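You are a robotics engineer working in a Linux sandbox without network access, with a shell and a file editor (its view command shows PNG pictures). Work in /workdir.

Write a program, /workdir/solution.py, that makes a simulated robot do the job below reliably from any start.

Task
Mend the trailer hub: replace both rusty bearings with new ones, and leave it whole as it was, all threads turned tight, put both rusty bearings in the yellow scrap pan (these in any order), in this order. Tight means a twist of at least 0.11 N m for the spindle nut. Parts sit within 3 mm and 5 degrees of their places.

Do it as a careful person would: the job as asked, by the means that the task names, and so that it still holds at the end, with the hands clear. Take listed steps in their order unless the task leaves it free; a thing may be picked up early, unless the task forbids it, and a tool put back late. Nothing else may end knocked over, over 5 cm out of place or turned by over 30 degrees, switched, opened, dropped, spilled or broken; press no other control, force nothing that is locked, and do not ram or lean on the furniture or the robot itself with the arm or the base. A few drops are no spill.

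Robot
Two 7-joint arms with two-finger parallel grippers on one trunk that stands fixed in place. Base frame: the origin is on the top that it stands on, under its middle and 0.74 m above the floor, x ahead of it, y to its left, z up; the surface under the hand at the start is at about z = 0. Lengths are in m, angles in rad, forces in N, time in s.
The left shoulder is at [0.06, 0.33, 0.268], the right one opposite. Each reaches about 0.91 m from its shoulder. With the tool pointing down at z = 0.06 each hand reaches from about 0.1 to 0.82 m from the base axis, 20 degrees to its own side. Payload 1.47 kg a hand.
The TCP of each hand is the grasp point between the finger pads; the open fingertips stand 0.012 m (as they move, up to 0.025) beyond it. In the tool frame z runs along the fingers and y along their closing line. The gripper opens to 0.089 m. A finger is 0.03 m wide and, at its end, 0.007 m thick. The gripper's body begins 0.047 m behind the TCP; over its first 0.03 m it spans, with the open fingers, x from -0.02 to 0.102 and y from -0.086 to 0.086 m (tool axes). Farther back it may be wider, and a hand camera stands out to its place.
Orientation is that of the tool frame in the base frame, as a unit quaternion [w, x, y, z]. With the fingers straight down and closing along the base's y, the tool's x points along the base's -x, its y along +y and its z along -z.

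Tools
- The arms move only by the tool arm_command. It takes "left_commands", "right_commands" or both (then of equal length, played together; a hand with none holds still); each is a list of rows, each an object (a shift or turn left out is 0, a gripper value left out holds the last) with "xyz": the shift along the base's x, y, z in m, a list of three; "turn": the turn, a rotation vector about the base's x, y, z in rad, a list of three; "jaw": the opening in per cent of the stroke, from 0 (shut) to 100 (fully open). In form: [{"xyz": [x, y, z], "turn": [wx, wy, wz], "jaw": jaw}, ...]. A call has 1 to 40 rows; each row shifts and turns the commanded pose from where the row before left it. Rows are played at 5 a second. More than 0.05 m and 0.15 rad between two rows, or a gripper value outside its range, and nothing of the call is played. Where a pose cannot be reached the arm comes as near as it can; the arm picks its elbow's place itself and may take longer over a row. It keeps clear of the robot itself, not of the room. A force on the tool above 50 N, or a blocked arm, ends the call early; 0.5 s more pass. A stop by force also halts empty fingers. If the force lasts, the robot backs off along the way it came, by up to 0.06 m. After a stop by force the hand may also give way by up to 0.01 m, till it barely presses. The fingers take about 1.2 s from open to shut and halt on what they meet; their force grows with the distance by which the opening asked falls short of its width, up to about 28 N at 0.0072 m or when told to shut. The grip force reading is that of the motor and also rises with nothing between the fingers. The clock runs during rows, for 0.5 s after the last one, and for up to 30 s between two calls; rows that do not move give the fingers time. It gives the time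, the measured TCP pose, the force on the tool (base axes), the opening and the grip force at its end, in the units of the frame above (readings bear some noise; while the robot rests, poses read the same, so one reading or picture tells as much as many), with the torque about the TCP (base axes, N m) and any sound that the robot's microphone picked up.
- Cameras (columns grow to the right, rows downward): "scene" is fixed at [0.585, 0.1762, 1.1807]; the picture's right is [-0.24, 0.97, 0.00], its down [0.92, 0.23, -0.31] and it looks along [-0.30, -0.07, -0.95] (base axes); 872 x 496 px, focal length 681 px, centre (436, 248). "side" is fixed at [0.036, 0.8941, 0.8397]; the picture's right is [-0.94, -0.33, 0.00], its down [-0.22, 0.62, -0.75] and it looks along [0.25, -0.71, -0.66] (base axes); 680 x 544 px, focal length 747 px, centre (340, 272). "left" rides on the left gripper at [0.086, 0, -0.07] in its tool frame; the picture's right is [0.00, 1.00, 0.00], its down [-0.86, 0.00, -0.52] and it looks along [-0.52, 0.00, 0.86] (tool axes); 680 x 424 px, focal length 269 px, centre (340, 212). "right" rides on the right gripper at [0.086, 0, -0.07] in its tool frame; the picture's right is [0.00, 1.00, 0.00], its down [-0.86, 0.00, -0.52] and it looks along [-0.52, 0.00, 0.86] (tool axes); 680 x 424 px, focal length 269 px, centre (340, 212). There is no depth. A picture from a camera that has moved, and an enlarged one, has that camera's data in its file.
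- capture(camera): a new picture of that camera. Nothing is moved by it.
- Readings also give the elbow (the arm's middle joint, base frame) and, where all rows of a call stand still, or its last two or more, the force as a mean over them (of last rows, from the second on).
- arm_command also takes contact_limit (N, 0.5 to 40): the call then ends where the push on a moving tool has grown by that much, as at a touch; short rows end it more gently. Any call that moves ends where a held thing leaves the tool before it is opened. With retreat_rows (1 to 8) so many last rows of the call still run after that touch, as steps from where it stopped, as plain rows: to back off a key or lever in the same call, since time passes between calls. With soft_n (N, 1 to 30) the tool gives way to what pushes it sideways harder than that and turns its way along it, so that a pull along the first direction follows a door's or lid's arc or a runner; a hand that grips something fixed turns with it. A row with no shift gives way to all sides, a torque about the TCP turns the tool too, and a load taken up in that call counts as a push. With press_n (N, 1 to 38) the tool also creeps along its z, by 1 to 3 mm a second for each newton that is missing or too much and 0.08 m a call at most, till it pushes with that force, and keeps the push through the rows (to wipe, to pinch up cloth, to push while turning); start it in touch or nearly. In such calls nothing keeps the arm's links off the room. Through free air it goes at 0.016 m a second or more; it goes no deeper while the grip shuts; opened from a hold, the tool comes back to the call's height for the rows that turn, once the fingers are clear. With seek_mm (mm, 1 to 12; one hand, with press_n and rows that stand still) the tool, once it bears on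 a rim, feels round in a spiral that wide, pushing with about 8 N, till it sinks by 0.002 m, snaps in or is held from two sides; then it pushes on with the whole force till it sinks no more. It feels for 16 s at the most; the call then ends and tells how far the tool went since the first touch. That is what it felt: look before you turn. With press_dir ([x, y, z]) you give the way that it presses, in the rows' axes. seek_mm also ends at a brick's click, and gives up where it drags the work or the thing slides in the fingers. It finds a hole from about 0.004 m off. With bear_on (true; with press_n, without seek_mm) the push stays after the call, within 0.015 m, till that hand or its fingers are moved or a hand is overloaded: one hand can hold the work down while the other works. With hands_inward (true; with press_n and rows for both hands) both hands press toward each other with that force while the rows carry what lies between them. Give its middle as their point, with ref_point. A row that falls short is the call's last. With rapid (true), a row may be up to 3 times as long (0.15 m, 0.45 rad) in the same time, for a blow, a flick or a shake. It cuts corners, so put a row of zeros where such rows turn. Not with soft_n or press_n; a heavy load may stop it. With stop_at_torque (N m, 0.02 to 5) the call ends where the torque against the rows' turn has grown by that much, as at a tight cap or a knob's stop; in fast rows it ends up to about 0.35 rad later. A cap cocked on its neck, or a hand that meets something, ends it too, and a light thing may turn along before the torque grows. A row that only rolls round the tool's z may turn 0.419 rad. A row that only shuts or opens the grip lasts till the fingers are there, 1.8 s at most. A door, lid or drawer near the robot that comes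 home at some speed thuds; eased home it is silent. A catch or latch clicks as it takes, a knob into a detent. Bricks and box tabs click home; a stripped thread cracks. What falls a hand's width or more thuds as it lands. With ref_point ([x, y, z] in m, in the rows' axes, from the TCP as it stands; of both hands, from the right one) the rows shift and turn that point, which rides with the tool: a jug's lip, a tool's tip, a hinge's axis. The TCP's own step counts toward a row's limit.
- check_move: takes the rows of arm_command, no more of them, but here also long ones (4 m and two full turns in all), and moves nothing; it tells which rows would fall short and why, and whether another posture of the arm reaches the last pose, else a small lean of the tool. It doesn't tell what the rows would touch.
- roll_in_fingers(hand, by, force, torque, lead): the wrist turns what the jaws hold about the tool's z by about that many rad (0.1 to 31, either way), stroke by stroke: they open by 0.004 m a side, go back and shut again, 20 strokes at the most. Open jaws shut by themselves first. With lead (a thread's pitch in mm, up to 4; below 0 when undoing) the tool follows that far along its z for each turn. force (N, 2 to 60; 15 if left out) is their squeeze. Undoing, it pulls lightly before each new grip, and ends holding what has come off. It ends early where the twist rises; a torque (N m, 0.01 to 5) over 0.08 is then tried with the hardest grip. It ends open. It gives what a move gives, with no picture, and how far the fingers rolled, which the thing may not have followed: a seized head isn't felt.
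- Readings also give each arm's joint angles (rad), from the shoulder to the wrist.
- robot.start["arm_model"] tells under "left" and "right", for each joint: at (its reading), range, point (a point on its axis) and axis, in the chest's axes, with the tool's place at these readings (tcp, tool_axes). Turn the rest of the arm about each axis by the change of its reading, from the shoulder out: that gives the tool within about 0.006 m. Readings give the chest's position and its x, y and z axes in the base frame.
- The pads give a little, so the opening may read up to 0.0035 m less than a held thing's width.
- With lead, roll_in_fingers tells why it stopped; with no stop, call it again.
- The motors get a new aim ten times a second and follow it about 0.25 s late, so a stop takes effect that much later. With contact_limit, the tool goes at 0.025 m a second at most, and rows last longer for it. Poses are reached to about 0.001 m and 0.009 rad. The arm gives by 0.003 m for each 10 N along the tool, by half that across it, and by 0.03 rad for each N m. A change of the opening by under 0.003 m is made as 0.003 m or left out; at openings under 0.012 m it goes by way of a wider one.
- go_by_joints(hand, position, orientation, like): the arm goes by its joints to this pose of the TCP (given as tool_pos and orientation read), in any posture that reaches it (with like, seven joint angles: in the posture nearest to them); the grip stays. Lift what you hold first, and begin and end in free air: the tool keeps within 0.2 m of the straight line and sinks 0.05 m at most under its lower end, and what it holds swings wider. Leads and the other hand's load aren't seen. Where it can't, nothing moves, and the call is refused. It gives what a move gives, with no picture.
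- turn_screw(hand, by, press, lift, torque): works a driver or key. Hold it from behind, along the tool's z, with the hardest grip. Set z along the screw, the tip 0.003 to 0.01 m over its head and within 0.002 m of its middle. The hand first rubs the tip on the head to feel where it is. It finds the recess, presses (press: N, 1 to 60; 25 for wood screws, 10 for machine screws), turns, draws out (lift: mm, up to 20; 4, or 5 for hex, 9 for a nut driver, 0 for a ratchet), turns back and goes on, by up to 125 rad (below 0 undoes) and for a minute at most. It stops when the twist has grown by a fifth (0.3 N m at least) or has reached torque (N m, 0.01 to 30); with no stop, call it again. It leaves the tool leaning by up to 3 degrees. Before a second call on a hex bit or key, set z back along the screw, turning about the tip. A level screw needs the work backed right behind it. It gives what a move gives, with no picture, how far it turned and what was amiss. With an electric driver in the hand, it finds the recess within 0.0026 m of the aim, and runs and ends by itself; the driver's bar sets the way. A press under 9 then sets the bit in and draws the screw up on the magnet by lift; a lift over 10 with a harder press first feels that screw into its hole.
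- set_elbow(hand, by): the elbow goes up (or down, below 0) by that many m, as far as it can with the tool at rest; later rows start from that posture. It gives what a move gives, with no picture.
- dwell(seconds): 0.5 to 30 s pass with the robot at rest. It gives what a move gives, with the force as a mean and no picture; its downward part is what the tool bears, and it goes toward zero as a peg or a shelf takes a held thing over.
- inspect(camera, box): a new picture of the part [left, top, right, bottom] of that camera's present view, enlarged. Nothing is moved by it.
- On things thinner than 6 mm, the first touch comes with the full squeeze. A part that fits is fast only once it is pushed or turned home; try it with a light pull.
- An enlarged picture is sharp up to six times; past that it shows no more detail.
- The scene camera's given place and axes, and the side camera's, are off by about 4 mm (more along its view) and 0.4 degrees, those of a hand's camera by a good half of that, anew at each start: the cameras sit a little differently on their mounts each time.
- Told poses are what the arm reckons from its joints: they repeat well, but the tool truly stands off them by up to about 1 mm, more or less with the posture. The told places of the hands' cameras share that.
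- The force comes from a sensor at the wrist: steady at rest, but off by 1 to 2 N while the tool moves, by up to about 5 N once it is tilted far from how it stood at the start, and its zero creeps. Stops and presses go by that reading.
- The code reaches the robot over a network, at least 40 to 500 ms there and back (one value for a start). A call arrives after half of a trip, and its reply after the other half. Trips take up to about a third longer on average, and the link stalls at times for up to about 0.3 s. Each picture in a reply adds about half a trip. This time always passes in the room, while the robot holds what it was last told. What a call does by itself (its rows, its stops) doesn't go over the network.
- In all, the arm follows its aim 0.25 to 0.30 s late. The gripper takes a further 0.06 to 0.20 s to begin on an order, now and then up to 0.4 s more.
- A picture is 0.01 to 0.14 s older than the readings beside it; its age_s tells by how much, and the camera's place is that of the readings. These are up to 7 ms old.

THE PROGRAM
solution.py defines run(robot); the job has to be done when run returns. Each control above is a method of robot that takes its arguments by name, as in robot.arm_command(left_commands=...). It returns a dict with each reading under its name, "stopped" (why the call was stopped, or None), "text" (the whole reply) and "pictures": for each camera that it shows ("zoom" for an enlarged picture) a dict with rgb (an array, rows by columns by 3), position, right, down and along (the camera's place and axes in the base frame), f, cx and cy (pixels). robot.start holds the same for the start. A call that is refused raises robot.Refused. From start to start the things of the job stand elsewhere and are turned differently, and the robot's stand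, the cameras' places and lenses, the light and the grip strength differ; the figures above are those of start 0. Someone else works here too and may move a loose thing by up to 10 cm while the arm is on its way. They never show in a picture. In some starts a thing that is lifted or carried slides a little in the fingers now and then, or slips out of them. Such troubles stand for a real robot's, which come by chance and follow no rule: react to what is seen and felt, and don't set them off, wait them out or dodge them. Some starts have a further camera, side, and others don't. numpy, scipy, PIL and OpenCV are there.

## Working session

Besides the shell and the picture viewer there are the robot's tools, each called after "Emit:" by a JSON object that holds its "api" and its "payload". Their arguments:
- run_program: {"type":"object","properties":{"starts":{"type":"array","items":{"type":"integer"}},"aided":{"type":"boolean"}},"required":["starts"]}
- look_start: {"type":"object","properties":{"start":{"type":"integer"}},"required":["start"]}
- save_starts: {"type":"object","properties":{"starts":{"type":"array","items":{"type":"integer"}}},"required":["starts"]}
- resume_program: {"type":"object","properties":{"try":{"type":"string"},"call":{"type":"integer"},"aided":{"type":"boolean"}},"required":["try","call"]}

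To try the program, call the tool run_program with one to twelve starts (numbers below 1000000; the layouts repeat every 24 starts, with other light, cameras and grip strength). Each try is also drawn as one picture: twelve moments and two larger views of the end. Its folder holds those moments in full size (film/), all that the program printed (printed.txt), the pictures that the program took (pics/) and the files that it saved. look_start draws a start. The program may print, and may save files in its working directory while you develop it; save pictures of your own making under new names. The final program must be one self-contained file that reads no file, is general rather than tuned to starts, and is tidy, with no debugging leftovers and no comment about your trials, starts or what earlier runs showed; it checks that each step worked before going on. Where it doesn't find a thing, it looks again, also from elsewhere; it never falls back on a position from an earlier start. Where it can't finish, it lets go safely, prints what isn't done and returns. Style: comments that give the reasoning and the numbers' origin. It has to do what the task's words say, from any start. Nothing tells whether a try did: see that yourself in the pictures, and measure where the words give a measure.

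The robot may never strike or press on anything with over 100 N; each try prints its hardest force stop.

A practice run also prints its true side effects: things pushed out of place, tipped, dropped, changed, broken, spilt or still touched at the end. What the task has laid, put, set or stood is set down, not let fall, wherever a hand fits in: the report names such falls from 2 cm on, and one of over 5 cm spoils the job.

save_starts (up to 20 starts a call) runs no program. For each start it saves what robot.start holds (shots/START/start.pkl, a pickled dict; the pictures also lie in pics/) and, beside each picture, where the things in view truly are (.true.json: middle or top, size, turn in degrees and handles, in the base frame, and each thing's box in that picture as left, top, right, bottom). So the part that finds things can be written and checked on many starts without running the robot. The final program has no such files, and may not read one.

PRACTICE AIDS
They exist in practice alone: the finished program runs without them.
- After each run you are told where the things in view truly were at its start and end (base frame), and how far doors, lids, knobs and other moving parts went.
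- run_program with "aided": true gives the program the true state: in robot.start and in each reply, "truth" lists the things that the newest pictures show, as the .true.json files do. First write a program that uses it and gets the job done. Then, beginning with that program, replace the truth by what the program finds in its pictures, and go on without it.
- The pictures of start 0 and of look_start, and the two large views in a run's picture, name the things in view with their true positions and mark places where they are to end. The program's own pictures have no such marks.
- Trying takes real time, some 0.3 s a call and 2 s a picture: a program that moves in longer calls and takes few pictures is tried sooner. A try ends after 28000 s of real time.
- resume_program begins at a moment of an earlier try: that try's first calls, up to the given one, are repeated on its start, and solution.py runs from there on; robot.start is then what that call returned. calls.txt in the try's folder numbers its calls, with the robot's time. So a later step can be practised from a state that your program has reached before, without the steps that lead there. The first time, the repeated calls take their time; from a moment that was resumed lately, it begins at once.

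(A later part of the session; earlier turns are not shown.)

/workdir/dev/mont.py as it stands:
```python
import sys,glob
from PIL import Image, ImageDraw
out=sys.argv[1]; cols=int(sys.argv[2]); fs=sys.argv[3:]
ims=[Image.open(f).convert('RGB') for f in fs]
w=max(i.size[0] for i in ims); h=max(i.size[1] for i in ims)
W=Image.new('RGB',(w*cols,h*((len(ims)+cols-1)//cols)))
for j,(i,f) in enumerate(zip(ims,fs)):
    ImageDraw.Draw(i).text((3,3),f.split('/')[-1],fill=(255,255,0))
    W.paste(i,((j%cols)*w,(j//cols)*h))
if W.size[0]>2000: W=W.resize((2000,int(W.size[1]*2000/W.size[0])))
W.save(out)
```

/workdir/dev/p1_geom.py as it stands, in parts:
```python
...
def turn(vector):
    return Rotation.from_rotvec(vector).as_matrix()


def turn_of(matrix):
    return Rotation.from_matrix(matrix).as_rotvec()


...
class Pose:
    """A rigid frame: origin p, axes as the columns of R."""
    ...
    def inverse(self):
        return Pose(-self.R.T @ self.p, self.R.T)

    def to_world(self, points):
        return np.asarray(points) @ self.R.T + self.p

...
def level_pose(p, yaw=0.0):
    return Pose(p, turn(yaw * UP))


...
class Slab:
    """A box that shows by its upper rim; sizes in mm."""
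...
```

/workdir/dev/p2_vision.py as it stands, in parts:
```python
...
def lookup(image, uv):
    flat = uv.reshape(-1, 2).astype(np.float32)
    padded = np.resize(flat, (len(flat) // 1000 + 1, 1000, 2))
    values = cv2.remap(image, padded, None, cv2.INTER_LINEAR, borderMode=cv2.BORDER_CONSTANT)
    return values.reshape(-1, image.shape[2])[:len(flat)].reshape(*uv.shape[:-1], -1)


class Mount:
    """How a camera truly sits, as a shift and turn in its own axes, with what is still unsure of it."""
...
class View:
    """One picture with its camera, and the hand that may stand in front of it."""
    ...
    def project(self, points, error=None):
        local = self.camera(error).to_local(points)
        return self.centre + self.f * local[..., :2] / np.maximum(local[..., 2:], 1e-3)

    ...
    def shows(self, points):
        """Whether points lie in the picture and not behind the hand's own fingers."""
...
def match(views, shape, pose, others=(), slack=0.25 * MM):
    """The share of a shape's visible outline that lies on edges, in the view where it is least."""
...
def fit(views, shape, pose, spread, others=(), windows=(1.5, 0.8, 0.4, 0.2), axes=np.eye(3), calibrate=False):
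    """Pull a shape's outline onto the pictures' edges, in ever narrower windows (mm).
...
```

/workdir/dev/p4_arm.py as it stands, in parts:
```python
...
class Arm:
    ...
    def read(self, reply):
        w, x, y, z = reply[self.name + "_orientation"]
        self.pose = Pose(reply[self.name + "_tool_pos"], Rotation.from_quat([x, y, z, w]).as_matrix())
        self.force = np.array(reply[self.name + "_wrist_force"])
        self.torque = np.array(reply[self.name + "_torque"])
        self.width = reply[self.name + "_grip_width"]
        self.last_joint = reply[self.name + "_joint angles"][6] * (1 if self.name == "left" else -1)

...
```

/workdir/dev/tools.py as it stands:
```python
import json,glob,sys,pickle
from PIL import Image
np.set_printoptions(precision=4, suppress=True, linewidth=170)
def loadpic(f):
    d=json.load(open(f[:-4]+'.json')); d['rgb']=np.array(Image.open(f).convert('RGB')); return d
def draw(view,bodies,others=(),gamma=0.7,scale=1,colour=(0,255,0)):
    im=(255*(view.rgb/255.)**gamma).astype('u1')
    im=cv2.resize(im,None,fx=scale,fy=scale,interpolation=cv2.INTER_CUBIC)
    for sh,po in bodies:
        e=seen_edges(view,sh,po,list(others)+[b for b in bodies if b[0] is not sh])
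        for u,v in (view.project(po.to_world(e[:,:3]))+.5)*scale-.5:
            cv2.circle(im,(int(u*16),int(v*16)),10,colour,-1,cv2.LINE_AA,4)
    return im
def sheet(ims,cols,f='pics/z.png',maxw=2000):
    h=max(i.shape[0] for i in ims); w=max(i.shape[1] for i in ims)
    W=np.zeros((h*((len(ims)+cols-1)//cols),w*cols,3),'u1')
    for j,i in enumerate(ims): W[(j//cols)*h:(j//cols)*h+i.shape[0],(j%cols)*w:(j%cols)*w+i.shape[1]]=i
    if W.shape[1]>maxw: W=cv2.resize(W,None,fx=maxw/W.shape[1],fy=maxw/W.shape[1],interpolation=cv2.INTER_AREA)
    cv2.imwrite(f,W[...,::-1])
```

Emit:
{"api": "run_program", "payload": {"starts": [29,36,37,38,39,41,42,44,46,47], "aided": true}}

```text
start 29: the program ran to its end; ended at 50 s after 20 calls; force stops 0; side effects: none; picture: runs/024_start29/film.png
truly, at the start (base frame, m): new blue bearing middle [0.162, -0.064, 0.02], turned 101.0 degrees; new blue bearing middle [0.259, -0.083, 0.026], turned 110.0 degrees; hub body middle [0.24, 0.25, 0.1], turned -90.0 degrees; dust cap middle [0.24, 0.25, 0.144], turned -90.0 degrees; yellow scrap pan inside top [0.54, -0.27, 0.004], turned -90.0 degrees; axle stand middle [0.24, 0.25, 0.085], turned -90.0 degrees; hub leaflet middle [0.548, 0.173, 0.133], turned -103.0 degrees
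truly, at the end (base frame, m): new blue bearing middle [0.162, -0.064, 0.02], turned 101.0 degrees; new blue bearing middle [0.259, -0.083, 0.026], turned 110.0 degrees; hub body middle [0.24, 0.25, 0.1], turned -90.0 degrees; dust cap middle [0.24, 0.25, 0.144], turned -90.0 degrees; yellow scrap pan inside top [0.54, -0.27, 0.004], turned -90.0 degrees; axle stand middle [0.24, 0.25, 0.085], turned -90.0 degrees; hub board middle [0.28, 0.0, 0.009], turned -90.0 degrees; hub leaflet middle [0.548, 0.173, 0.133], turned -103.0 degrees

start 36: the program ran to its end; ended at 54 s after 20 calls; force stops 0; side effects: none; picture: runs/024_start36/film.png
truly, at the start (base frame, m): new blue bearing middle [0.218, 0.105, 0.026], turned 163.0 degrees; new blue bearing middle [0.293, -0.225, 0.024], turned -112.0 degrees; hub body middle [0.24, 0.25, 0.1], turned -90.0 degrees; dust cap middle [0.24, 0.25, 0.144], turned -90.0 degrees; yellow scrap pan inside top [0.54, -0.27, 0.004], turned -90.0 degrees; hub leaflet middle [0.517, 0.112, 0.133], turned -89.0 degrees; axle stand middle [0.24, 0.25, 0.085], turned -90.0 degrees; hub board middle [0.28, 0.0, 0.009], turned -90.0 degrees
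truly, at the end (base frame, m): new blue bearing middle [0.218, 0.105, 0.026], turned 163.0 degrees; new blue bearing middle [0.293, -0.225, 0.024], turned -112.0 degrees; hub body middle [0.24, 0.25, 0.1], turned -90.0 degrees; dust cap middle [0.24, 0.25, 0.144], turned -90.0 degrees; yellow scrap pan inside top [0.54, -0.27, 0.004], turned -90.0 degrees; axle stand middle [0.24, 0.25, 0.085], turned -90.0 degrees; hub leaflet middle [0.517, 0.112, 0.133], turned -89.0 degrees; hub board middle [0.28, 0.0, 0.009], turned -90.0 degrees

start 37: the program ran to its end; ended at 51 s after 20 calls; force stops 0; side effects: none; picture: runs/024_start37/film.png
truly, at the start (base frame, m): new blue bearing middle [0.239, -0.261, 0.024], turned -80.0 degrees; new blue bearing middle [0.218, -0.335, 0.024], turned -42.0 degrees; hub body middle [0.24, 0.25, 0.1], turned -90.0 degrees; dust cap middle [0.24, 0.25, 0.144], turned -90.0 degrees; yellow scrap pan inside top [0.54, -0.27, 0.004], turned -90.0 degrees; axle stand middle [0.24, 0.25, 0.085], turned -90.0 degrees; hub leaflet middle [0.573, 0.256, 0.133], turned -89.0 degrees; hub board middle [0.28, 0.0, 0.009], turned -90.0 degrees
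truly, at the end (base frame, m): new blue bearing middle [0.239, -0.261, 0.024], turned -80.0 degrees; new blue bearing middle [0.218, -0.335, 0.024], turned -42.0 degrees; hub body middle [0.24, 0.25, 0.1], turned -90.0 degrees; dust cap middle [0.24, 0.25, 0.144], turned -90.0 degrees; yellow scrap pan inside top [0.54, -0.27, 0.004], turned -90.0 degrees; axle stand middle [0.24, 0.25, 0.085], turned -90.0 degrees; hub board middle [0.28, 0.0, 0.009], turned -90.0 degrees; hub leaflet middle [0.573, 0.256, 0.133], turned -89.0 degrees

start 38: the program ran to its end; ended at 50 s after 20 calls; force stops 0; side effects: none; picture: runs/024_start38/film.png
truly, at the start (base frame, m): new blue bearing middle [0.207, -0.091, 0.026], turned 68.0 degrees; new blue bearing middle [0.311, -0.164, 0.024], turned -166.0 degrees; hub body middle [0.24, 0.25, 0.1], turned -90.0 degrees; dust cap middle [0.24, 0.25, 0.144], turned -90.0 degrees; yellow scrap pan inside top [0.54, -0.27, 0.004], turned -90.0 degrees; hub leaflet middle [0.527, 0.26, 0.133], turned -82.0 degrees; axle stand middle [0.24, 0.25, 0.085], turned -90.0 degrees
truly, at the end (base frame, m): new blue bearing middle [0.207, -0.091, 0.026], turned 68.0 degrees; new blue bearing middle [0.311, -0.164, 0.024], turned -166.0 degrees; hub body middle [0.24, 0.25, 0.1], turned -90.0 degrees; dust cap middle [0.24, 0.25, 0.144], turned -90.0 degrees; yellow scrap pan inside top [0.54, -0.27, 0.004], turned -90.0 degrees; axle stand middle [0.24, 0.25, 0.085], turned -90.0 degrees; hub board middle [0.28, 0.0, 0.009], turned -90.0 degrees; hub leaflet middle [0.527, 0.26, 0.133], turned -82.0 degrees

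start 39: the program ran to its end; ended at 47 s after 20 calls; force stops 0; side effects: none; picture: runs/024_start39/film.png
truly, at the start (base frame, m): new blue bearing middle [0.197, 0.039, 0.026], turned -9.0 degrees; new blue bearing middle [0.159, -0.259, 0.018], turned 101.0 degrees; hub body middle [0.24, 0.25, 0.1], turned -90.0 degrees; dust cap middle [0.24, 0.25, 0.144], turned -90.0 degrees; yellow scrap pan inside top [0.54, -0.27, 0.004], turned -90.0 degrees; axle stand middle [0.24, 0.25, 0.085], turned -90.0 degrees; hub leaflet middle [0.511, 0.209, 0.133], turned -91.0 degrees
truly, at the end (base frame, m): new blue bearing middle [0.197, 0.039, 0.026], turned -9.0 degrees; new blue bearing middle [0.159, -0.259, 0.018], turned 101.0 degrees; hub body middle [0.24, 0.25, 0.1], turned -90.0 degrees; dust cap middle [0.24, 0.25, 0.144], turned -90.0 degrees; yellow scrap pan inside top [0.54, -0.27, 0.004], turned -90.0 degrees; axle stand middle [0.24, 0.25, 0.085], turned -90.0 degrees; hub leaflet middle [0.511, 0.209, 0.133], turned -91.0 degrees; hub board middle [0.28, 0.0, 0.009], turned -90.0 degrees

start 41: the program ran to its end; ended at 48 s after 20 calls; force stops 0; side effects: none; picture: runs/024_start41/film.png
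truly, at the start (base frame, m): new blue bearing middle [0.258, -0.318, 0.024], turned -63.0 degrees; new blue bearing middle [0.235, -0.098, 0.026], turned 69.0 degrees; hub body middle [0.24, 0.25, 0.1], turned -90.0 degrees; dust cap middle [0.24, 0.25, 0.144], turned -90.0 degrees; yellow scrap pan inside top [0.54, -0.27, 0.004], turned -90.0 degrees; hub leaflet middle [0.529, 0.22, 0.133], turned -94.0 degrees; axle stand middle [0.24, 0.25, 0.085], turned -90.0 degrees; hub board middle [0.28, 0.0, 0.009], turned -90.0 degrees
truly, at the end (base frame, m): new blue bearing middle [0.258, -0.318, 0.024], turned -63.0 degrees; new blue bearing middle [0.235, -0.098, 0.026], turned 69.0 degrees; hub body middle [0.24, 0.25, 0.1], turned -90.0 degrees; dust cap middle [0.24, 0.25, 0.144], turned -90.0 degrees; yellow scrap pan inside top [0.54, -0.27, 0.004], turned -90.0 degrees; axle stand middle [0.24, 0.25, 0.085], turned -90.0 degrees; hub board middle [0.28, 0.0, 0.009], turned -90.0 degrees; hub leaflet middle [0.529, 0.22, 0.133], turned -94.0 degrees

start 42: the program ran to its end; ended at 52 s after 20 calls; force stops 0; side effects: none; picture: runs/024_start42/film.png
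truly, at the start (base frame, m): new blue bearing middle [0.161, 0.005, 0.02], turned 64.0 degrees; new blue bearing middle [0.254, -0.168, 0.024], turned -143.0 degrees; hub body middle [0.24, 0.35, 0.1], turned -90.0 degrees; dust cap middle [0.24, 0.35, 0.144], turned -90.0 degrees; yellow scrap pan inside top [0.54, -0.17, 0.004], turned -90.0 degrees; hub board middle [0.28, 0.1, 0.009], turned -90.0 degrees
truly, at the end (base frame, m): new blue bearing middle [0.161, 0.005, 0.02], turned 64.0 degrees; new blue bearing middle [0.254, -0.168, 0.024], turned -143.0 degrees; hub body middle [0.24, 0.35, 0.1], turned -90.0 degrees; dust cap middle [0.24, 0.35, 0.144], turned -90.0 degrees; yellow scrap pan inside top [0.54, -0.17, 0.004], turned -90.0 degrees; hub board middle [0.28, 0.1, 0.009], turned -90.0 degrees; hub leaflet middle [0.518, 0.306, 0.133], turned -90.0 degrees; axle stand middle [0.24, 0.35, 0.085], turned -90.0 degrees

start 44: the program ran to its end; ended at 46 s after 20 calls; force stops 0; side effects: none; picture: runs/024_start44/film.png
truly, at the start (base frame, m): new blue bearing middle [0.302, -0.259, 0.024], turned 35.0 degrees; new blue bearing middle [0.159, -0.005, 0.018], turned -78.0 degrees; hub body middle [0.24, 0.25, 0.1], turned -90.0 degrees; dust cap middle [0.24, 0.25, 0.144], turned -90.0 degrees; yellow scrap pan inside top [0.54, -0.27, 0.004], turned -90.0 degrees; axle stand middle [0.24, 0.25, 0.085], turned -90.0 degrees; hub leaflet middle [0.543, 0.14, 0.133], turned -81.0 degrees
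truly, at the end (base frame, m): new blue bearing middle [0.302, -0.259, 0.024], turned 35.0 degrees; new blue bearing middle [0.159, -0.005, 0.018], turned -78.0 degrees; hub body middle [0.24, 0.25, 0.1], turned -90.0 degrees; dust cap middle [0.24, 0.25, 0.144], turned -90.0 degrees; yellow scrap pan inside top [0.54, -0.27, 0.004], turned -90.0 degrees; axle stand middle [0.24, 0.25, 0.085], turned -90.0 degrees; hub board middle [0.28, 0.0, 0.009], turned -90.0 degrees; hub leaflet middle [0.543, 0.14, 0.133], turned -81.0 degrees

start 46: the program ran to its end; ended at 51 s after 20 calls; force stops 0; side effects: none; picture: runs/024_start46/film.png
truly, at the start (base frame, m): new blue bearing middle [0.158, -0.157, 0.018], turned 100.0 degrees; new blue bearing middle [0.295, -0.268, 0.024], turned 161.0 degrees; hub body middle [0.24, 0.25, 0.1], turned -90.0 degrees; dust cap middle [0.24, 0.25, 0.144], turned -90.0 degrees; yellow scrap pan inside top [0.54, -0.27, 0.004], turned -90.0 degrees; axle stand middle [0.24, 0.25, 0.085], turned -90.0 degrees; hub leaflet middle [0.547, 0.179, 0.133], turned -96.0 degrees; hub board middle [0.28, 0.0, 0.009], turned -90.0 degrees; yellow scrap pan middle [0.54, -0.27, 0.014], turned -90.0 degrees
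truly, at the end (base frame, m): new blue bearing middle [0.158, -0.157, 0.018], turned 100.0 degrees; new blue bearing middle [0.295, -0.268, 0.024], turned 161.0 degrees; hub body middle [0.24, 0.25, 0.1], turned -90.0 degrees; dust cap middle [0.24, 0.25, 0.144], turned -90.0 degrees; yellow scrap pan inside top [0.54, -0.27, 0.004], turned -90.0 degrees; axle stand middle [0.24, 0.25, 0.085], turned -90.0 degrees; hub board middle [0.28, 0.0, 0.009], turned -90.0 degrees; hub leaflet middle [0.547, 0.179, 0.133], turned -96.0 degrees

start 47: the program ran to its end; ended at 50 s after 20 calls; force stops 0; side effects: none; picture: runs/024_start47/film.png
truly, at the start (base frame, m): new blue bearing middle [0.236, -0.004, 0.026], turned -24.0 degrees; new blue bearing middle [0.205, -0.223, 0.024], turned -36.0 degrees; hub body middle [0.24, 0.25, 0.1], turned -90.0 degrees; dust cap middle [0.24, 0.25, 0.144], turned -90.0 degrees; yellow scrap pan inside top [0.54, -0.27, 0.004], turned -90.0 degrees; hub leaflet middle [0.561, 0.175, 0.133], turned -81.0 degrees; axle stand middle [0.24, 0.25, 0.085], turned -90.0 degrees
truly, at the end (base frame, m): new blue bearing middle [0.236, -0.004, 0.026], turned -24.0 degrees; new blue bearing middle [0.205, -0.223, 0.024], turned -36.0 degrees; hub body middle [0.24, 0.25, 0.1], turned -90.0 degrees; dust cap middle [0.24, 0.25, 0.144], turned -90.0 degrees; yellow scrap pan inside top [0.54, -0.27, 0.004], turned -90.0 degrees; axle stand middle [0.24, 0.25, 0.085], turned -90.0 degrees; hub board middle [0.28, 0.0, 0.009], turned -90.0 degrees; hub leaflet middle [0.561, 0.175, 0.133], turned -81.0 degrees
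```

```bash
cd /workdir; cat >> dev/tools.py <<'E'
def surveys():
    out={}
    for f in sorted(glob.glob('runs/02[34]_start*/survey.pkl')): out[int(f.split('start')[1].split('/')[0])]=f
    return out
def survey(f):
    d,T=pickle.load(open(f,'rb')); V={}
    for k,(pic,h) in d.items(): V[k]=View(pic,Mount(.004,.007),*((Pose(h[0],h[1]),h[2]) if h else ()))
    return V,T
E
cat > dev/t9.py <<'E'
for f in ('p1_geom','p2_vision','p3_parts','tools'): exec(open(f'dev/{f}.py').read())
S=surveys(); ims=[]
for s in (27,30,42):
    V,T=survey(S[s])
    ims+=[cv2.resize(V[k].rgb,(666,400)) for k in ('scene','left','right',('scene',-.07),('hand',-.07),('hand',-.27))]
sheet(ims,3)
E
python3 dev/t9.py
```

```text
(no output)
```

View /workdir/pics/z.png

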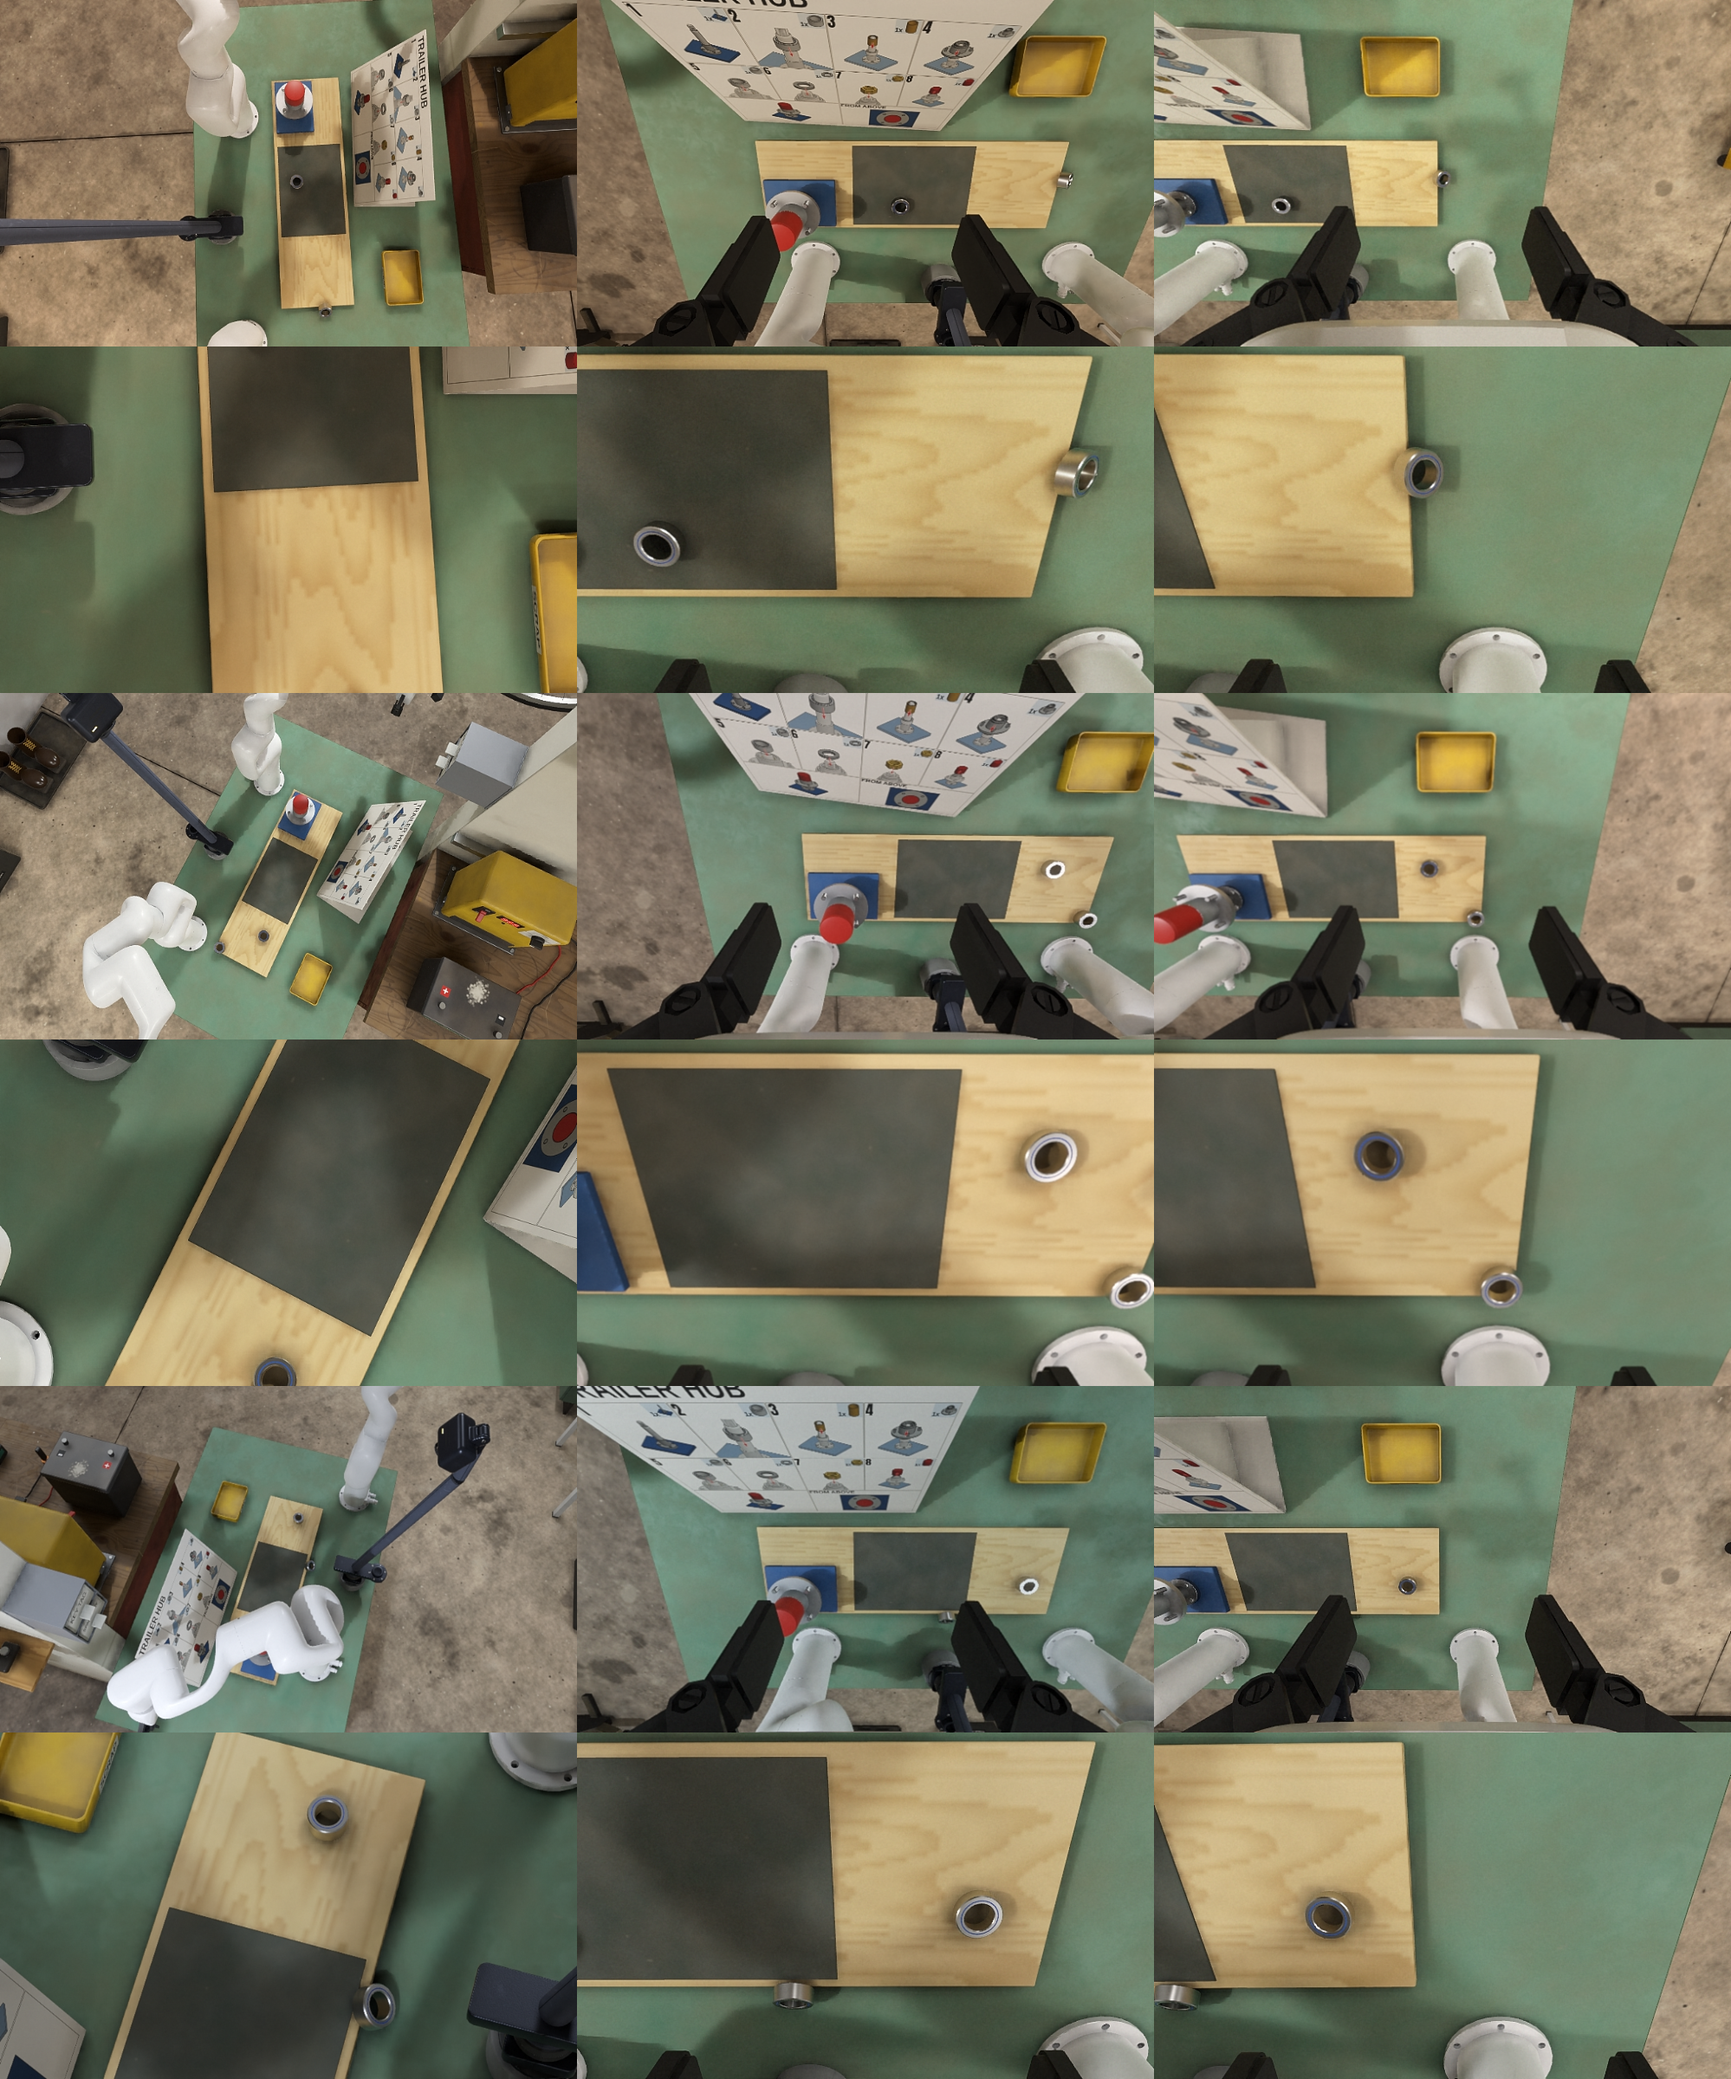

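```bash
cd /workdir; python3 - <<'E'
import pickle,numpy as np
np.set_printoptions(precision=2,suppress=True,linewidth=200)
for i in range(24):
    s=pickle.load(open(f'shots/{i}/start.pkl','rb'))
    print(i,np.array(s['left_joint angles']),np.array(s['left_elbow']),np.array(s['right_joint angles']),np.array(s['right_elbow']))
s=pickle.load(open(f'shots/0/start.pkl','rb'))
for k in ('left','right'):
    for n,v in s['arm_model'][k].items(): print(k,n,np.array(v).tolist() if n in('range','at') else np.array(v).round(3).tolist())
E
cut -c1-250 runs/024_start42/trace.txt | sed 's/F\[.*w88//'
```

```text
0 [-0.59 -0.29  0.04  1.95  0.01  1.48  2.58] [0.03 0.31 0.56] [ 0.72  0.    0.07  1.56 -0.    1.58 -2.35] [ 0.1  -0.29  0.56]
1 [ 1.19 -0.64 -0.48  2.13 -0.28  1.59 -2.36] [0.03 0.47 0.53] [ 0.93 -0.27 -0.26  1.73 -0.07  1.68 -2.47] [ 0.05 -0.36  0.56]
2 [ 1.13 -0.68 -0.46  2.2  -0.28  1.57 -2.38] [0.02 0.47 0.53] [ 0.68 -0.2  -0.01  1.8  -0.    1.54 -2.47] [ 0.06 -0.33  0.57]
3 [-0.85 -0.72  0.42  2.24  0.27  1.57  2.62] [-0.03  0.2   0.52] [ 0.5   0.16  0.21  1.45 -0.04  1.53 -2.43] [ 0.14 -0.27  0.55]
4 [ 0.64 -0.64 -0.35  2.22 -0.2   1.53 -2.78] [-0.04  0.42  0.53] [ 0.66 -0.17 -0.01  1.59 -0.    1.72 -2.49] [ 0.06 -0.33  0.57]
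5 [ 1.04 -0.64 -0.37  1.96 -0.23  1.78 -2.45] [0.01 0.46 0.53] [ 0.68 -0.21 -0.01  1.81 -0.    1.53 -2.48] [ 0.05 -0.34  0.57]
6 [ 1.28 -0.57 -0.51  1.88 -0.27  1.77 -2.35] [0.05 0.45 0.54] [ 1.06 -0.35 -0.37  1.79 -0.13  1.68 -2.44] [ 0.05 -0.39  0.56]
7 [ 1.18 -0.73 -0.42  1.92 -0.29  1.89 -2.38] [0.02 0.49 0.52] [ 0.09  0.18  0.45  1.44 -0.08  1.54 -2.6 ] [ 0.16 -0.3   0.55]
8 [ 1.02 -0.7  -0.36  1.98 -0.24  1.83 -2.46] [-0.    0.47  0.52] [ 0.47  0.14  0.22  1.41 -0.03  1.59 -2.46] [ 0.14 -0.28  0.55]
9 [ 1.32 -1.01 -0.7   2.   -0.63  1.95 -2.5 ] [0.04 0.56 0.46] [ 0.75  0.05  0.08  1.54 -0.    1.55 -2.31] [ 0.11 -0.28  0.56]
10 [ 1.02 -0.64 -0.38  2.13 -0.22  1.62 -2.45] [0.01 0.45 0.53] [ 0.94 -0.31 -0.27  1.94 -0.08  1.51 -2.45] [ 0.05 -0.37  0.56]
11 [ 1.52 -0.69 -0.77  1.89 -0.47  1.77 -2.37] [0.09 0.49 0.52] [ 0.75 -0.23  0.1   1.77  0.02  1.61 -2.3 ] [ 0.04 -0.34  0.56]
12 [ 1.03 -0.83 -0.57  2.21 -0.41  1.67 -2.56] [-0.01  0.5   0.5 ] [ 0.73  0.02  0.08  1.55 -0.    1.57 -2.33] [ 0.1  -0.29  0.56]
13 [ 1.18 -0.65 -0.46  2.01 -0.27  1.72 -2.38] [0.03 0.47 0.53] [ 0.98 -0.36 -0.31  2.01 -0.11  1.47 -2.44] [ 0.04 -0.39  0.56]
14 [ 1.07 -0.67 -0.41  2.12 -0.25  1.65 -2.42] [0.01 0.47 0.53] [ 0.79 -0.27 -0.13  1.97 -0.04  1.44 -2.47] [ 0.04 -0.36  0.56]
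15 [ 1.17 -0.84 -0.41  2.   -0.32  1.91 -2.36] [0.01 0.51 0.5 ] [ 0.66 -0.05  0.07  1.52  0.    1.67 -2.41] [ 0.09 -0.3   0.56]
16 [ 1.45 -0.89 -0.74  1.88 -0.59  1.94 -2.44] [0.07 0.54 0.48] [ 0.65 -0.07  0.07  1.55  0.01  1.67 -2.42] [ 0.08 -0.31  0.56]
17 [ 1.08 -0.43 -0.4   1.83 -0.16  1.71 -2.44] [0.04 0.41 0.55] [ 1.   -0.37 -0.33  1.75 -0.12  1.74 -2.47] [ 0.04 -0.39  0.56]
18 [ 1.01 -0.9  -0.34  2.08 -0.28  1.92 -2.44] [-0.03  0.51  0.49] [ 0.88 -0.07  0.08  1.66  0.    1.55 -2.18] [ 0.08 -0.3   0.56]
19 [ 1.54 -0.66 -0.76  1.76 -0.46  1.86 -2.37] [0.09 0.48 0.52] [ 0.65 -0.02  0.08  1.42  0.    1.75 -2.41] [ 0.09 -0.3   0.56]
20 [ 1.18 -0.63 -0.48  2.13 -0.28  1.58 -2.37] [0.03 0.46 0.53] [ 0.68 -0.2  -0.02  1.76 -0.    1.59 -2.47] [ 0.06 -0.34  0.57]
21 [ 1.34 -0.8  -0.52  2.05 -0.37  1.81 -2.27] [0.04 0.51 0.5 ] [ 0.97 -0.34 -0.3   1.84 -0.1   1.63 -2.46] [ 0.04 -0.38  0.56]
22 [ 1.18 -0.72 -0.43  1.98 -0.29  1.83 -2.38] [0.02 0.48 0.52] [ 0.71 -0.28  0.12  1.89  0.03  1.52 -2.32] [ 0.03 -0.35  0.56]
23 [ 1.41 -0.88 -0.76  1.79 -0.62  1.99 -2.55] [0.06 0.53 0.48] [ 0.67 -0.02  0.07  1.44  0.    1.72 -2.4 ] [ 0.09 -0.3   0.56]
left at [-0.59481, -0.29182, 0.03526, 1.95128, 0.0103, 1.48213, 2.57977]
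left range [[-3.05433, 3.05433], [-2.02458, 2.05949], [-3.05433, 3.05433], [-0.05236, 3.15905], [-3.05433, 3.05433], [-1.65806, 3.10669], [-3.05433, 3.05433]]
left point [[0.06, 0.33, 0.0], [0.06, 0.33, 0.0], [-0.01, 0.283, 0.281], [0.033, 0.309, 0.296], [0.328, 0.494, 0.342], [0.328, 0.494, 0.342], [0.392, 0.535, 0.246]]
left axis [[0.0, 0.0, -1.0], [-0.56, 0.828, 0.0], [0.238, 0.161, -0.958], [-0.532, 0.847, 0.01], [-0.843, -0.531, 0.089], [-0.533, 0.846, -0.0], [0.0, 0.0, 1.0]]
   t7 l n28 d[ 352.1 -110.6   32.4] w[ 0.    0.   -3.14]   -> [419.3 619.1 380.3] hd3.14 .8 j7 -0.69 el[0.09 0.35 0.56] 
   t14 r n33 d[ 101.2 -613.6  -48.8] w[ 0.    0.   -3.14]   -> [ 421.2 -580.9  381. ] hd-3.14 .8 j7 -0.55 el[ 0.07 -0.35  0.56] 
   t22 l n23 d[ -19.3 -419.1   39.7] w[-0.   -0.25  0.01]   -> [399.1 201.3 419.1] hd-3.14 .8 j7 -0.06 el[-0.06  0.21  0.51] 
   t26 r n18 d[-21.2 330.9  39. ] w[ 0.   -0.25  0.  ]   -> [ 400.7 -249.1  419.4] hd-3.14 .8 j7 0.21 el[-0.06 -0.34  0.54] 
   t32 l n23 d[ 20.9 418.7 -39.1] w[-0.    0.25 -0.  ]   -> [420.7 620.  379.9] hd-3.14 .8 j7 -0.69 el[0.09 0.36 0.56] 
   t35 r n9 d[-100.7  -20.9 -119.4] w[-0.    0.25 -0.  ]   -> [ 299.5 -270.4  300.6] hd3.14 .8 j7 0.19 el[-0.12 -0.35  0.51] 
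   t38 r n12 d[  0.5 200.4  -0.6] w[-0.   -0.    0.01]   -> [300.4 -69.5 299.3] hd-3.14 .8 j7 0.61 el[-0.04 -0.33  0.55] 
   t45 r n28 d[ 119.6 -510.5   80.7] w[ 0. -0. -0.]   -> [ 418.9 -580.2  380.5] hd3.14 .8 j7 -0.55 el[ 0.06 -0.35  0.56] 
   t51 l n27 d[-120.7 -490.   -79.9] w[0.01 0.01 0.  ]   -> [301.6 130.9 299.1] hd3.14 .8 j7 0.06 el[-0.11  0.2   0.47] Traceback (most recent call last):
  File "<stdin>", line 8, in <module>
numpy._core._exceptions._UFuncOutputCastingError: Cannot cast ufunc 'multiply' output from dtype('float64') to dtype('bool') with casting rule 'same_kind'
```

```bash
cd /workdir; cat > dev/t9.py <<'E'
for f in ('p1_geom','p2_vision','p3_parts','tools'): exec(open(f'dev/{f}.py').read())
S=surveys(); R={}
for s,f in S.items():
    V,T=survey(f); t={x['name']:x for x in T}
    h=np.array(t['dust cap']['centre']); y=h[1]
    P={'cap':[.24,y,.169],'pan':[.54,y-.52,.004],'mat':[.33,y-.23,.017],'wood':[.36,y,.015],'table':[.44,y-.56,0],'plate':[.29,y-.06,.025]}
    if 'hub leaflet' in t:
        l=t['hub leaflet']; P['leaf']=level_pose(l['centre'],np.radians(l['yaw'])).to_world([0,-.0965*.85,-.1325*.85])
    for k in ('left','right','scene'):
        v=V[k]; hsv=cv2.cvtColor(cv2.GaussianBlur(v.rgb,(0,0),1.5),cv2.COLOR_RGB2HSV).astype(np.float32); med=np.median(hsv[...,2])
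        for n,p in P.items():
            p=np.array([p],float)
            if v.shows(p)[0]:
                u=v.project(p)[0].round().astype(int); c=hsv[u[1],u[0]]; R.setdefault((n,k),[]).append([(c[0]*2+60)%360-60,c[1]/255,c[2]/med])
for k in sorted(R): print(k,len(R[k]),*[np.percentile(np.array(R[k])[:,i],[0,10,50,90,100]).round(2) for i in range(3)])
E
python3 dev/t9.py
```

```text
('cap', 'left') 20 [ 2.   2.   4.   4.2 60. ] [0.12 0.75 0.78 0.79 0.8 ] [0.27 1.35 1.41 1.44 1.46]
('cap', 'scene') 21 [  2.   2.   4.   6. 222.] [0.05 0.58 0.71 0.78 0.82] [0.9  0.98 1.17 1.39 1.84]
('leaf', 'left') 21 [28. 32. 36. 52. 84.] [0.03 0.1  0.15 0.21 0.23] [1.28 1.28 1.36 1.4  1.44]
('leaf', 'right') 21 [ 32.  32.  38.  52. 170.] [0.04 0.05 0.13 0.18 0.25] [1.3  1.31 1.37 1.44 1.51]
('leaf', 'scene') 21 [32. 34. 36. 42. 56.] [0.12 0.15 0.23 0.29 0.34] [0.87 0.89 1.   1.05 1.08]
('mat', 'left') 21 [ 46.  50.  66.  88. 128.] [0.09 0.1  0.15 0.19 0.24] [0.56 0.58 0.6  0.61 0.63]
('mat', 'right') 21 [ 48.  54.  66.  94. 150.] [0.09 0.1  0.14 0.18 0.25] [0.58 0.6  0.61 0.63 0.66]
('mat', 'scene') 21 [ 50.  52.  68.  86. 112.] [0.07 0.12 0.15 0.21 0.26] [0.37 0.39 0.43 0.48 0.5 ]
('pan', 'left') 21 [40. 42. 44. 46. 50.] [0.17 0.62 0.66 0.7  0.7 ] [1.2  1.42 1.52 1.61 1.66]
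('pan', 'right') 21 [38. 42. 44. 46. 50.] [0.66 0.67 0.71 0.72 0.77] [1.1  1.35 1.48 1.53 1.56]
('pan', 'scene') 21 [40. 42. 44. 48. 50.] [0.64 0.64 0.67 0.7  0.71] [1.15 1.34 1.5  1.61 1.75]
('plate', 'left') 21 [214. 214. 214. 216. 216.] [0.5  0.55 0.57 0.6  0.64] [0.66 0.71 0.82 0.85 0.87]
('plate', 'right') 21 [214. 214. 216. 216. 218.] [0.43 0.49 0.5  0.53 0.61] [0.69 0.76 0.85 0.98 1.08]
('plate', 'scene') 21 [ 60. 214. 214. 216. 220.] [0.05 0.35 0.55 0.6  0.61] [0.57 0.59 0.67 0.82 1.8 ]
('table', 'left') 21 [ 86.  90. 104. 122. 144.] [0.17 0.19 0.23 0.25 0.26] [0.92 0.95 1.01 1.04 1.05]
('table', 'right') 21 [ 82.  96. 108. 122. 148.] [0.18 0.19 0.23 0.25 0.28] [0.89 0.92 0.98 1.01 1.04]
('table', 'scene') 21 [ 88.  96. 118. 132. 144.] [0.18 0.18 0.21 0.24 0.25] [0.98 1.02 1.05 1.18 1.23]
('wood', 'left') 21 [36. 36. 40. 42. 46.] [0.29 0.36 0.42 0.44 0.45] [1.45 1.48 1.54 1.6  1.61]
('wood', 'right') 21 [36. 38. 40. 44. 50.] [0.22 0.3  0.36 0.39 0.44] [1.39 1.43 1.52 1.59 1.64]
('wood', 'scene') 21 [ 36.  38.  40.  44. 222.] [0.05 0.35 0.4  0.45 0.47] [1.41 1.44 1.49 1.59 1.82]
```

```bash
cd /workdir; cat > dev/t9.py <<'E'
for f in ('p1_geom','p2_vision','p3_parts','tools'): exec(open(f'dev/{f}.py').read())
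S=surveys(); A={}
def ortho(v,pose,w,h,res):
    gx,gy=np.meshgrid(np.arange(-w/2,w/2,res),np.arange(-h/2,h/2,res)); P=pose.to_world(np.dstack([gx,gy,0*gx]))
    return lookup(np.dstack([v.rgb,np.ones(v.rgb.shape[:2])]).astype(np.float32),v.project(P))
for s,f in S.items():
    V,T=survey(f); t={x['name']:x for x in T}; y=t['dust cap']['centre'][1]
    for k in ('left','right','scene'):
        v=V[k]
        A.setdefault('board',[]).append(ortho(v,level_pose([.28,y-.25,.016],-np.pi/2),.8,.3,.0005))
        A.setdefault('pan',[]).append(ortho(v,level_pose([.54,y-.52,.028],-np.pi/2),.2,.15,.00025))
        if 'hub leaflet' in t:
            l=t['hub leaflet']; A.setdefault('leaf',[]).append(ortho(v,level_pose(l['centre'],np.radians(l['yaw']))@Pose(R=turn([np.arctan2(.265,.193),0,0])),.5,.4,.000625)[::-1])
ims=[]
for k,a in A.items():
    a=np.sum(a,0); ims.append((a[...,:3]/(a[...,3:]+1e-6)).astype('u1'))
W=np.zeros((1240,1600,3),'u1'); W[:600]=ims[0][:600,:1600]; W[600:1200,:800]=ims[1][:600,:800]; W[600:,800:]=ims[2][:640,:800]
cv2.imwrite('pics/z.png',W[...,::-1])
def edges(p,res,c):
    g=np.abs(np.diff(p.astype(float),axis=0)).sum(1); g=np.convolve(g,np.ones(5)/5,'same')
    return [round((i+.5-c)*res*1000,1) for i in range(3,len(g)-3) if g[i]==g[max(0,i-8):i+9].max() and g[i]>2.5]
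b=ims[0]; print('board x',edges(b[380:440].mean(0),.0005,800),edges(b[150:200].mean(0),.0005,800),'y',edges(b[:,700:900].mean(1),.0005,300),edges(b[:,160:180].mean(1),.0005,300))
b=ims[1]; print('pan',edges(b[250:350].mean(0),.00025,400),edges(b[:,350:450].mean(1),.00025,300))
b=ims[2]; print('leaf',edges(b[350:550].mean(0),.000625,400),edges(b[:,100:700].mean(1),.000625,320))
E
python3 dev/t9.py
```

```text
board x [-339.2, -130.2, 136.8, 337.2] [-339.8, -331.2, -321.8, -170.2, -132.8, 136.8, 337.8] y [-108.2, -99.2, 100.2, 109.8] [-137.2, -126.8, -115.2, -105.8, -40.2, -10.2, 20.8, 30.2, 109.2, 133.8, 146.2]
pan [-79.9, -75.9, 73.6] [-55.9, 51.9, 54.1]
leaf [-218.4, -178.4, -128.4, -116.6, -93.4, 49.1, 56.6, 69.1, 141.6, 150.3, 204.7, 220.3] [-128.4, -115.9, -108.4, -98.4, -90.9, -69.1, -10.3, 84.1, 96.6, 165.9]
```

View /workdir/pics/z.png

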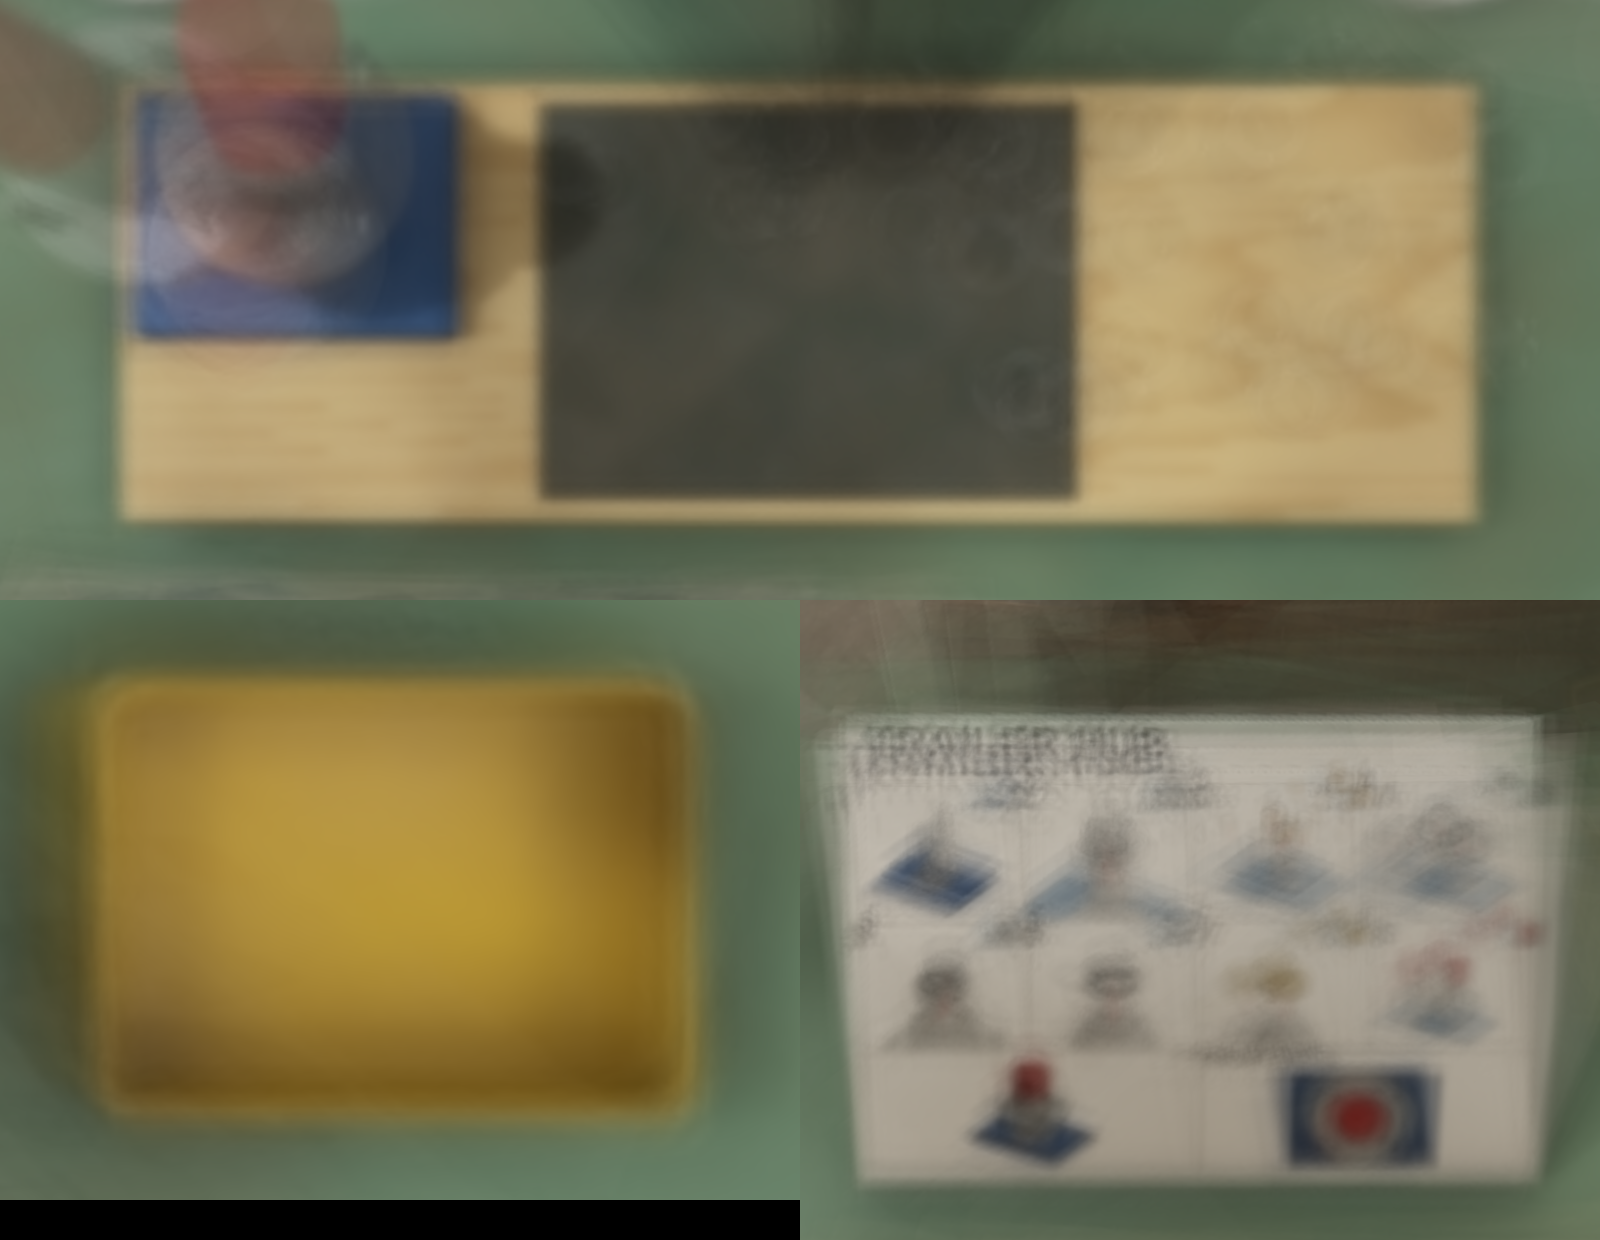

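```bash
cd /workdir; cat > dev/t9.py <<'E'
for f in ('p1_geom','p2_vision','p3_parts','tools'): exec(open(f'dev/{f}.py').read())
S=surveys(); F=Slab((-210,0,-2),(210,297,0))
for s,f in list(S.items())[:8]:
    V,T=survey(f); t={x['name']:x for x in T}
    l=t['hub leaflet']; L=level_pose(np.array(l['centre'])*[1,1,0],np.radians(l['yaw'])); P=L@Pose([0,-.0965,0],turn([1.1,0,0]))
    vs=[V[k] for k in('left','right','scene')]
    q=fit(vs,F,P,np.array([.01,.01,.01,.1,.1,.05]),windows=(12,8,5,3,2)); r=L.inverse()@q
    print(s,r.p*1000,turn_of(r.R),[round(match([v],F,q,slack=.003),2) for v in vs])
E
python3 dev/t9.py; python3 dev/mont.py pics/z.png 4 $(ls runs/018_start2/pics/*zoom*.png | tail -16)
```

```text
24 [ -0.1307 -98.1312  10.5437] [ 1.0274 -0.01    0.0005] [0.89, 0.81, 0.79]
25 [ -7.5404 -97.4499  -2.737 ] [ 1.0081 -0.0004 -0.0025] [0.58, 0.73, 0.83]
26 [ -5.0716 -96.6037  -3.2814] [ 1.0645  0.0255 -0.0025] [0.88, 0.73, 0.39]
27 [ -1.6051 -99.5151 -18.6416] [ 1.0939  0.0256 -0.0094] [0.71, 0.68, 0.34]
28 [ -0.9688 -96.5814 -25.1216] [1.0964 0.0053 0.0013] [0.67, 0.46, 0.65]
29 [  2.4181 -92.9851   5.8105] [ 1.0444 -0.0059  0.0062] [0.94, 0.86, 0.4]
30 [  2.4317 -96.0075   7.1908] [ 1.0362  0.0184 -0.0023] [0.91, 0.79, 0.58]
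31 [ -6.2094 -97.8517   3.5946] [ 1.0451 -0.0243 -0.007 ] [0.73, 0.42, 0.86]
```

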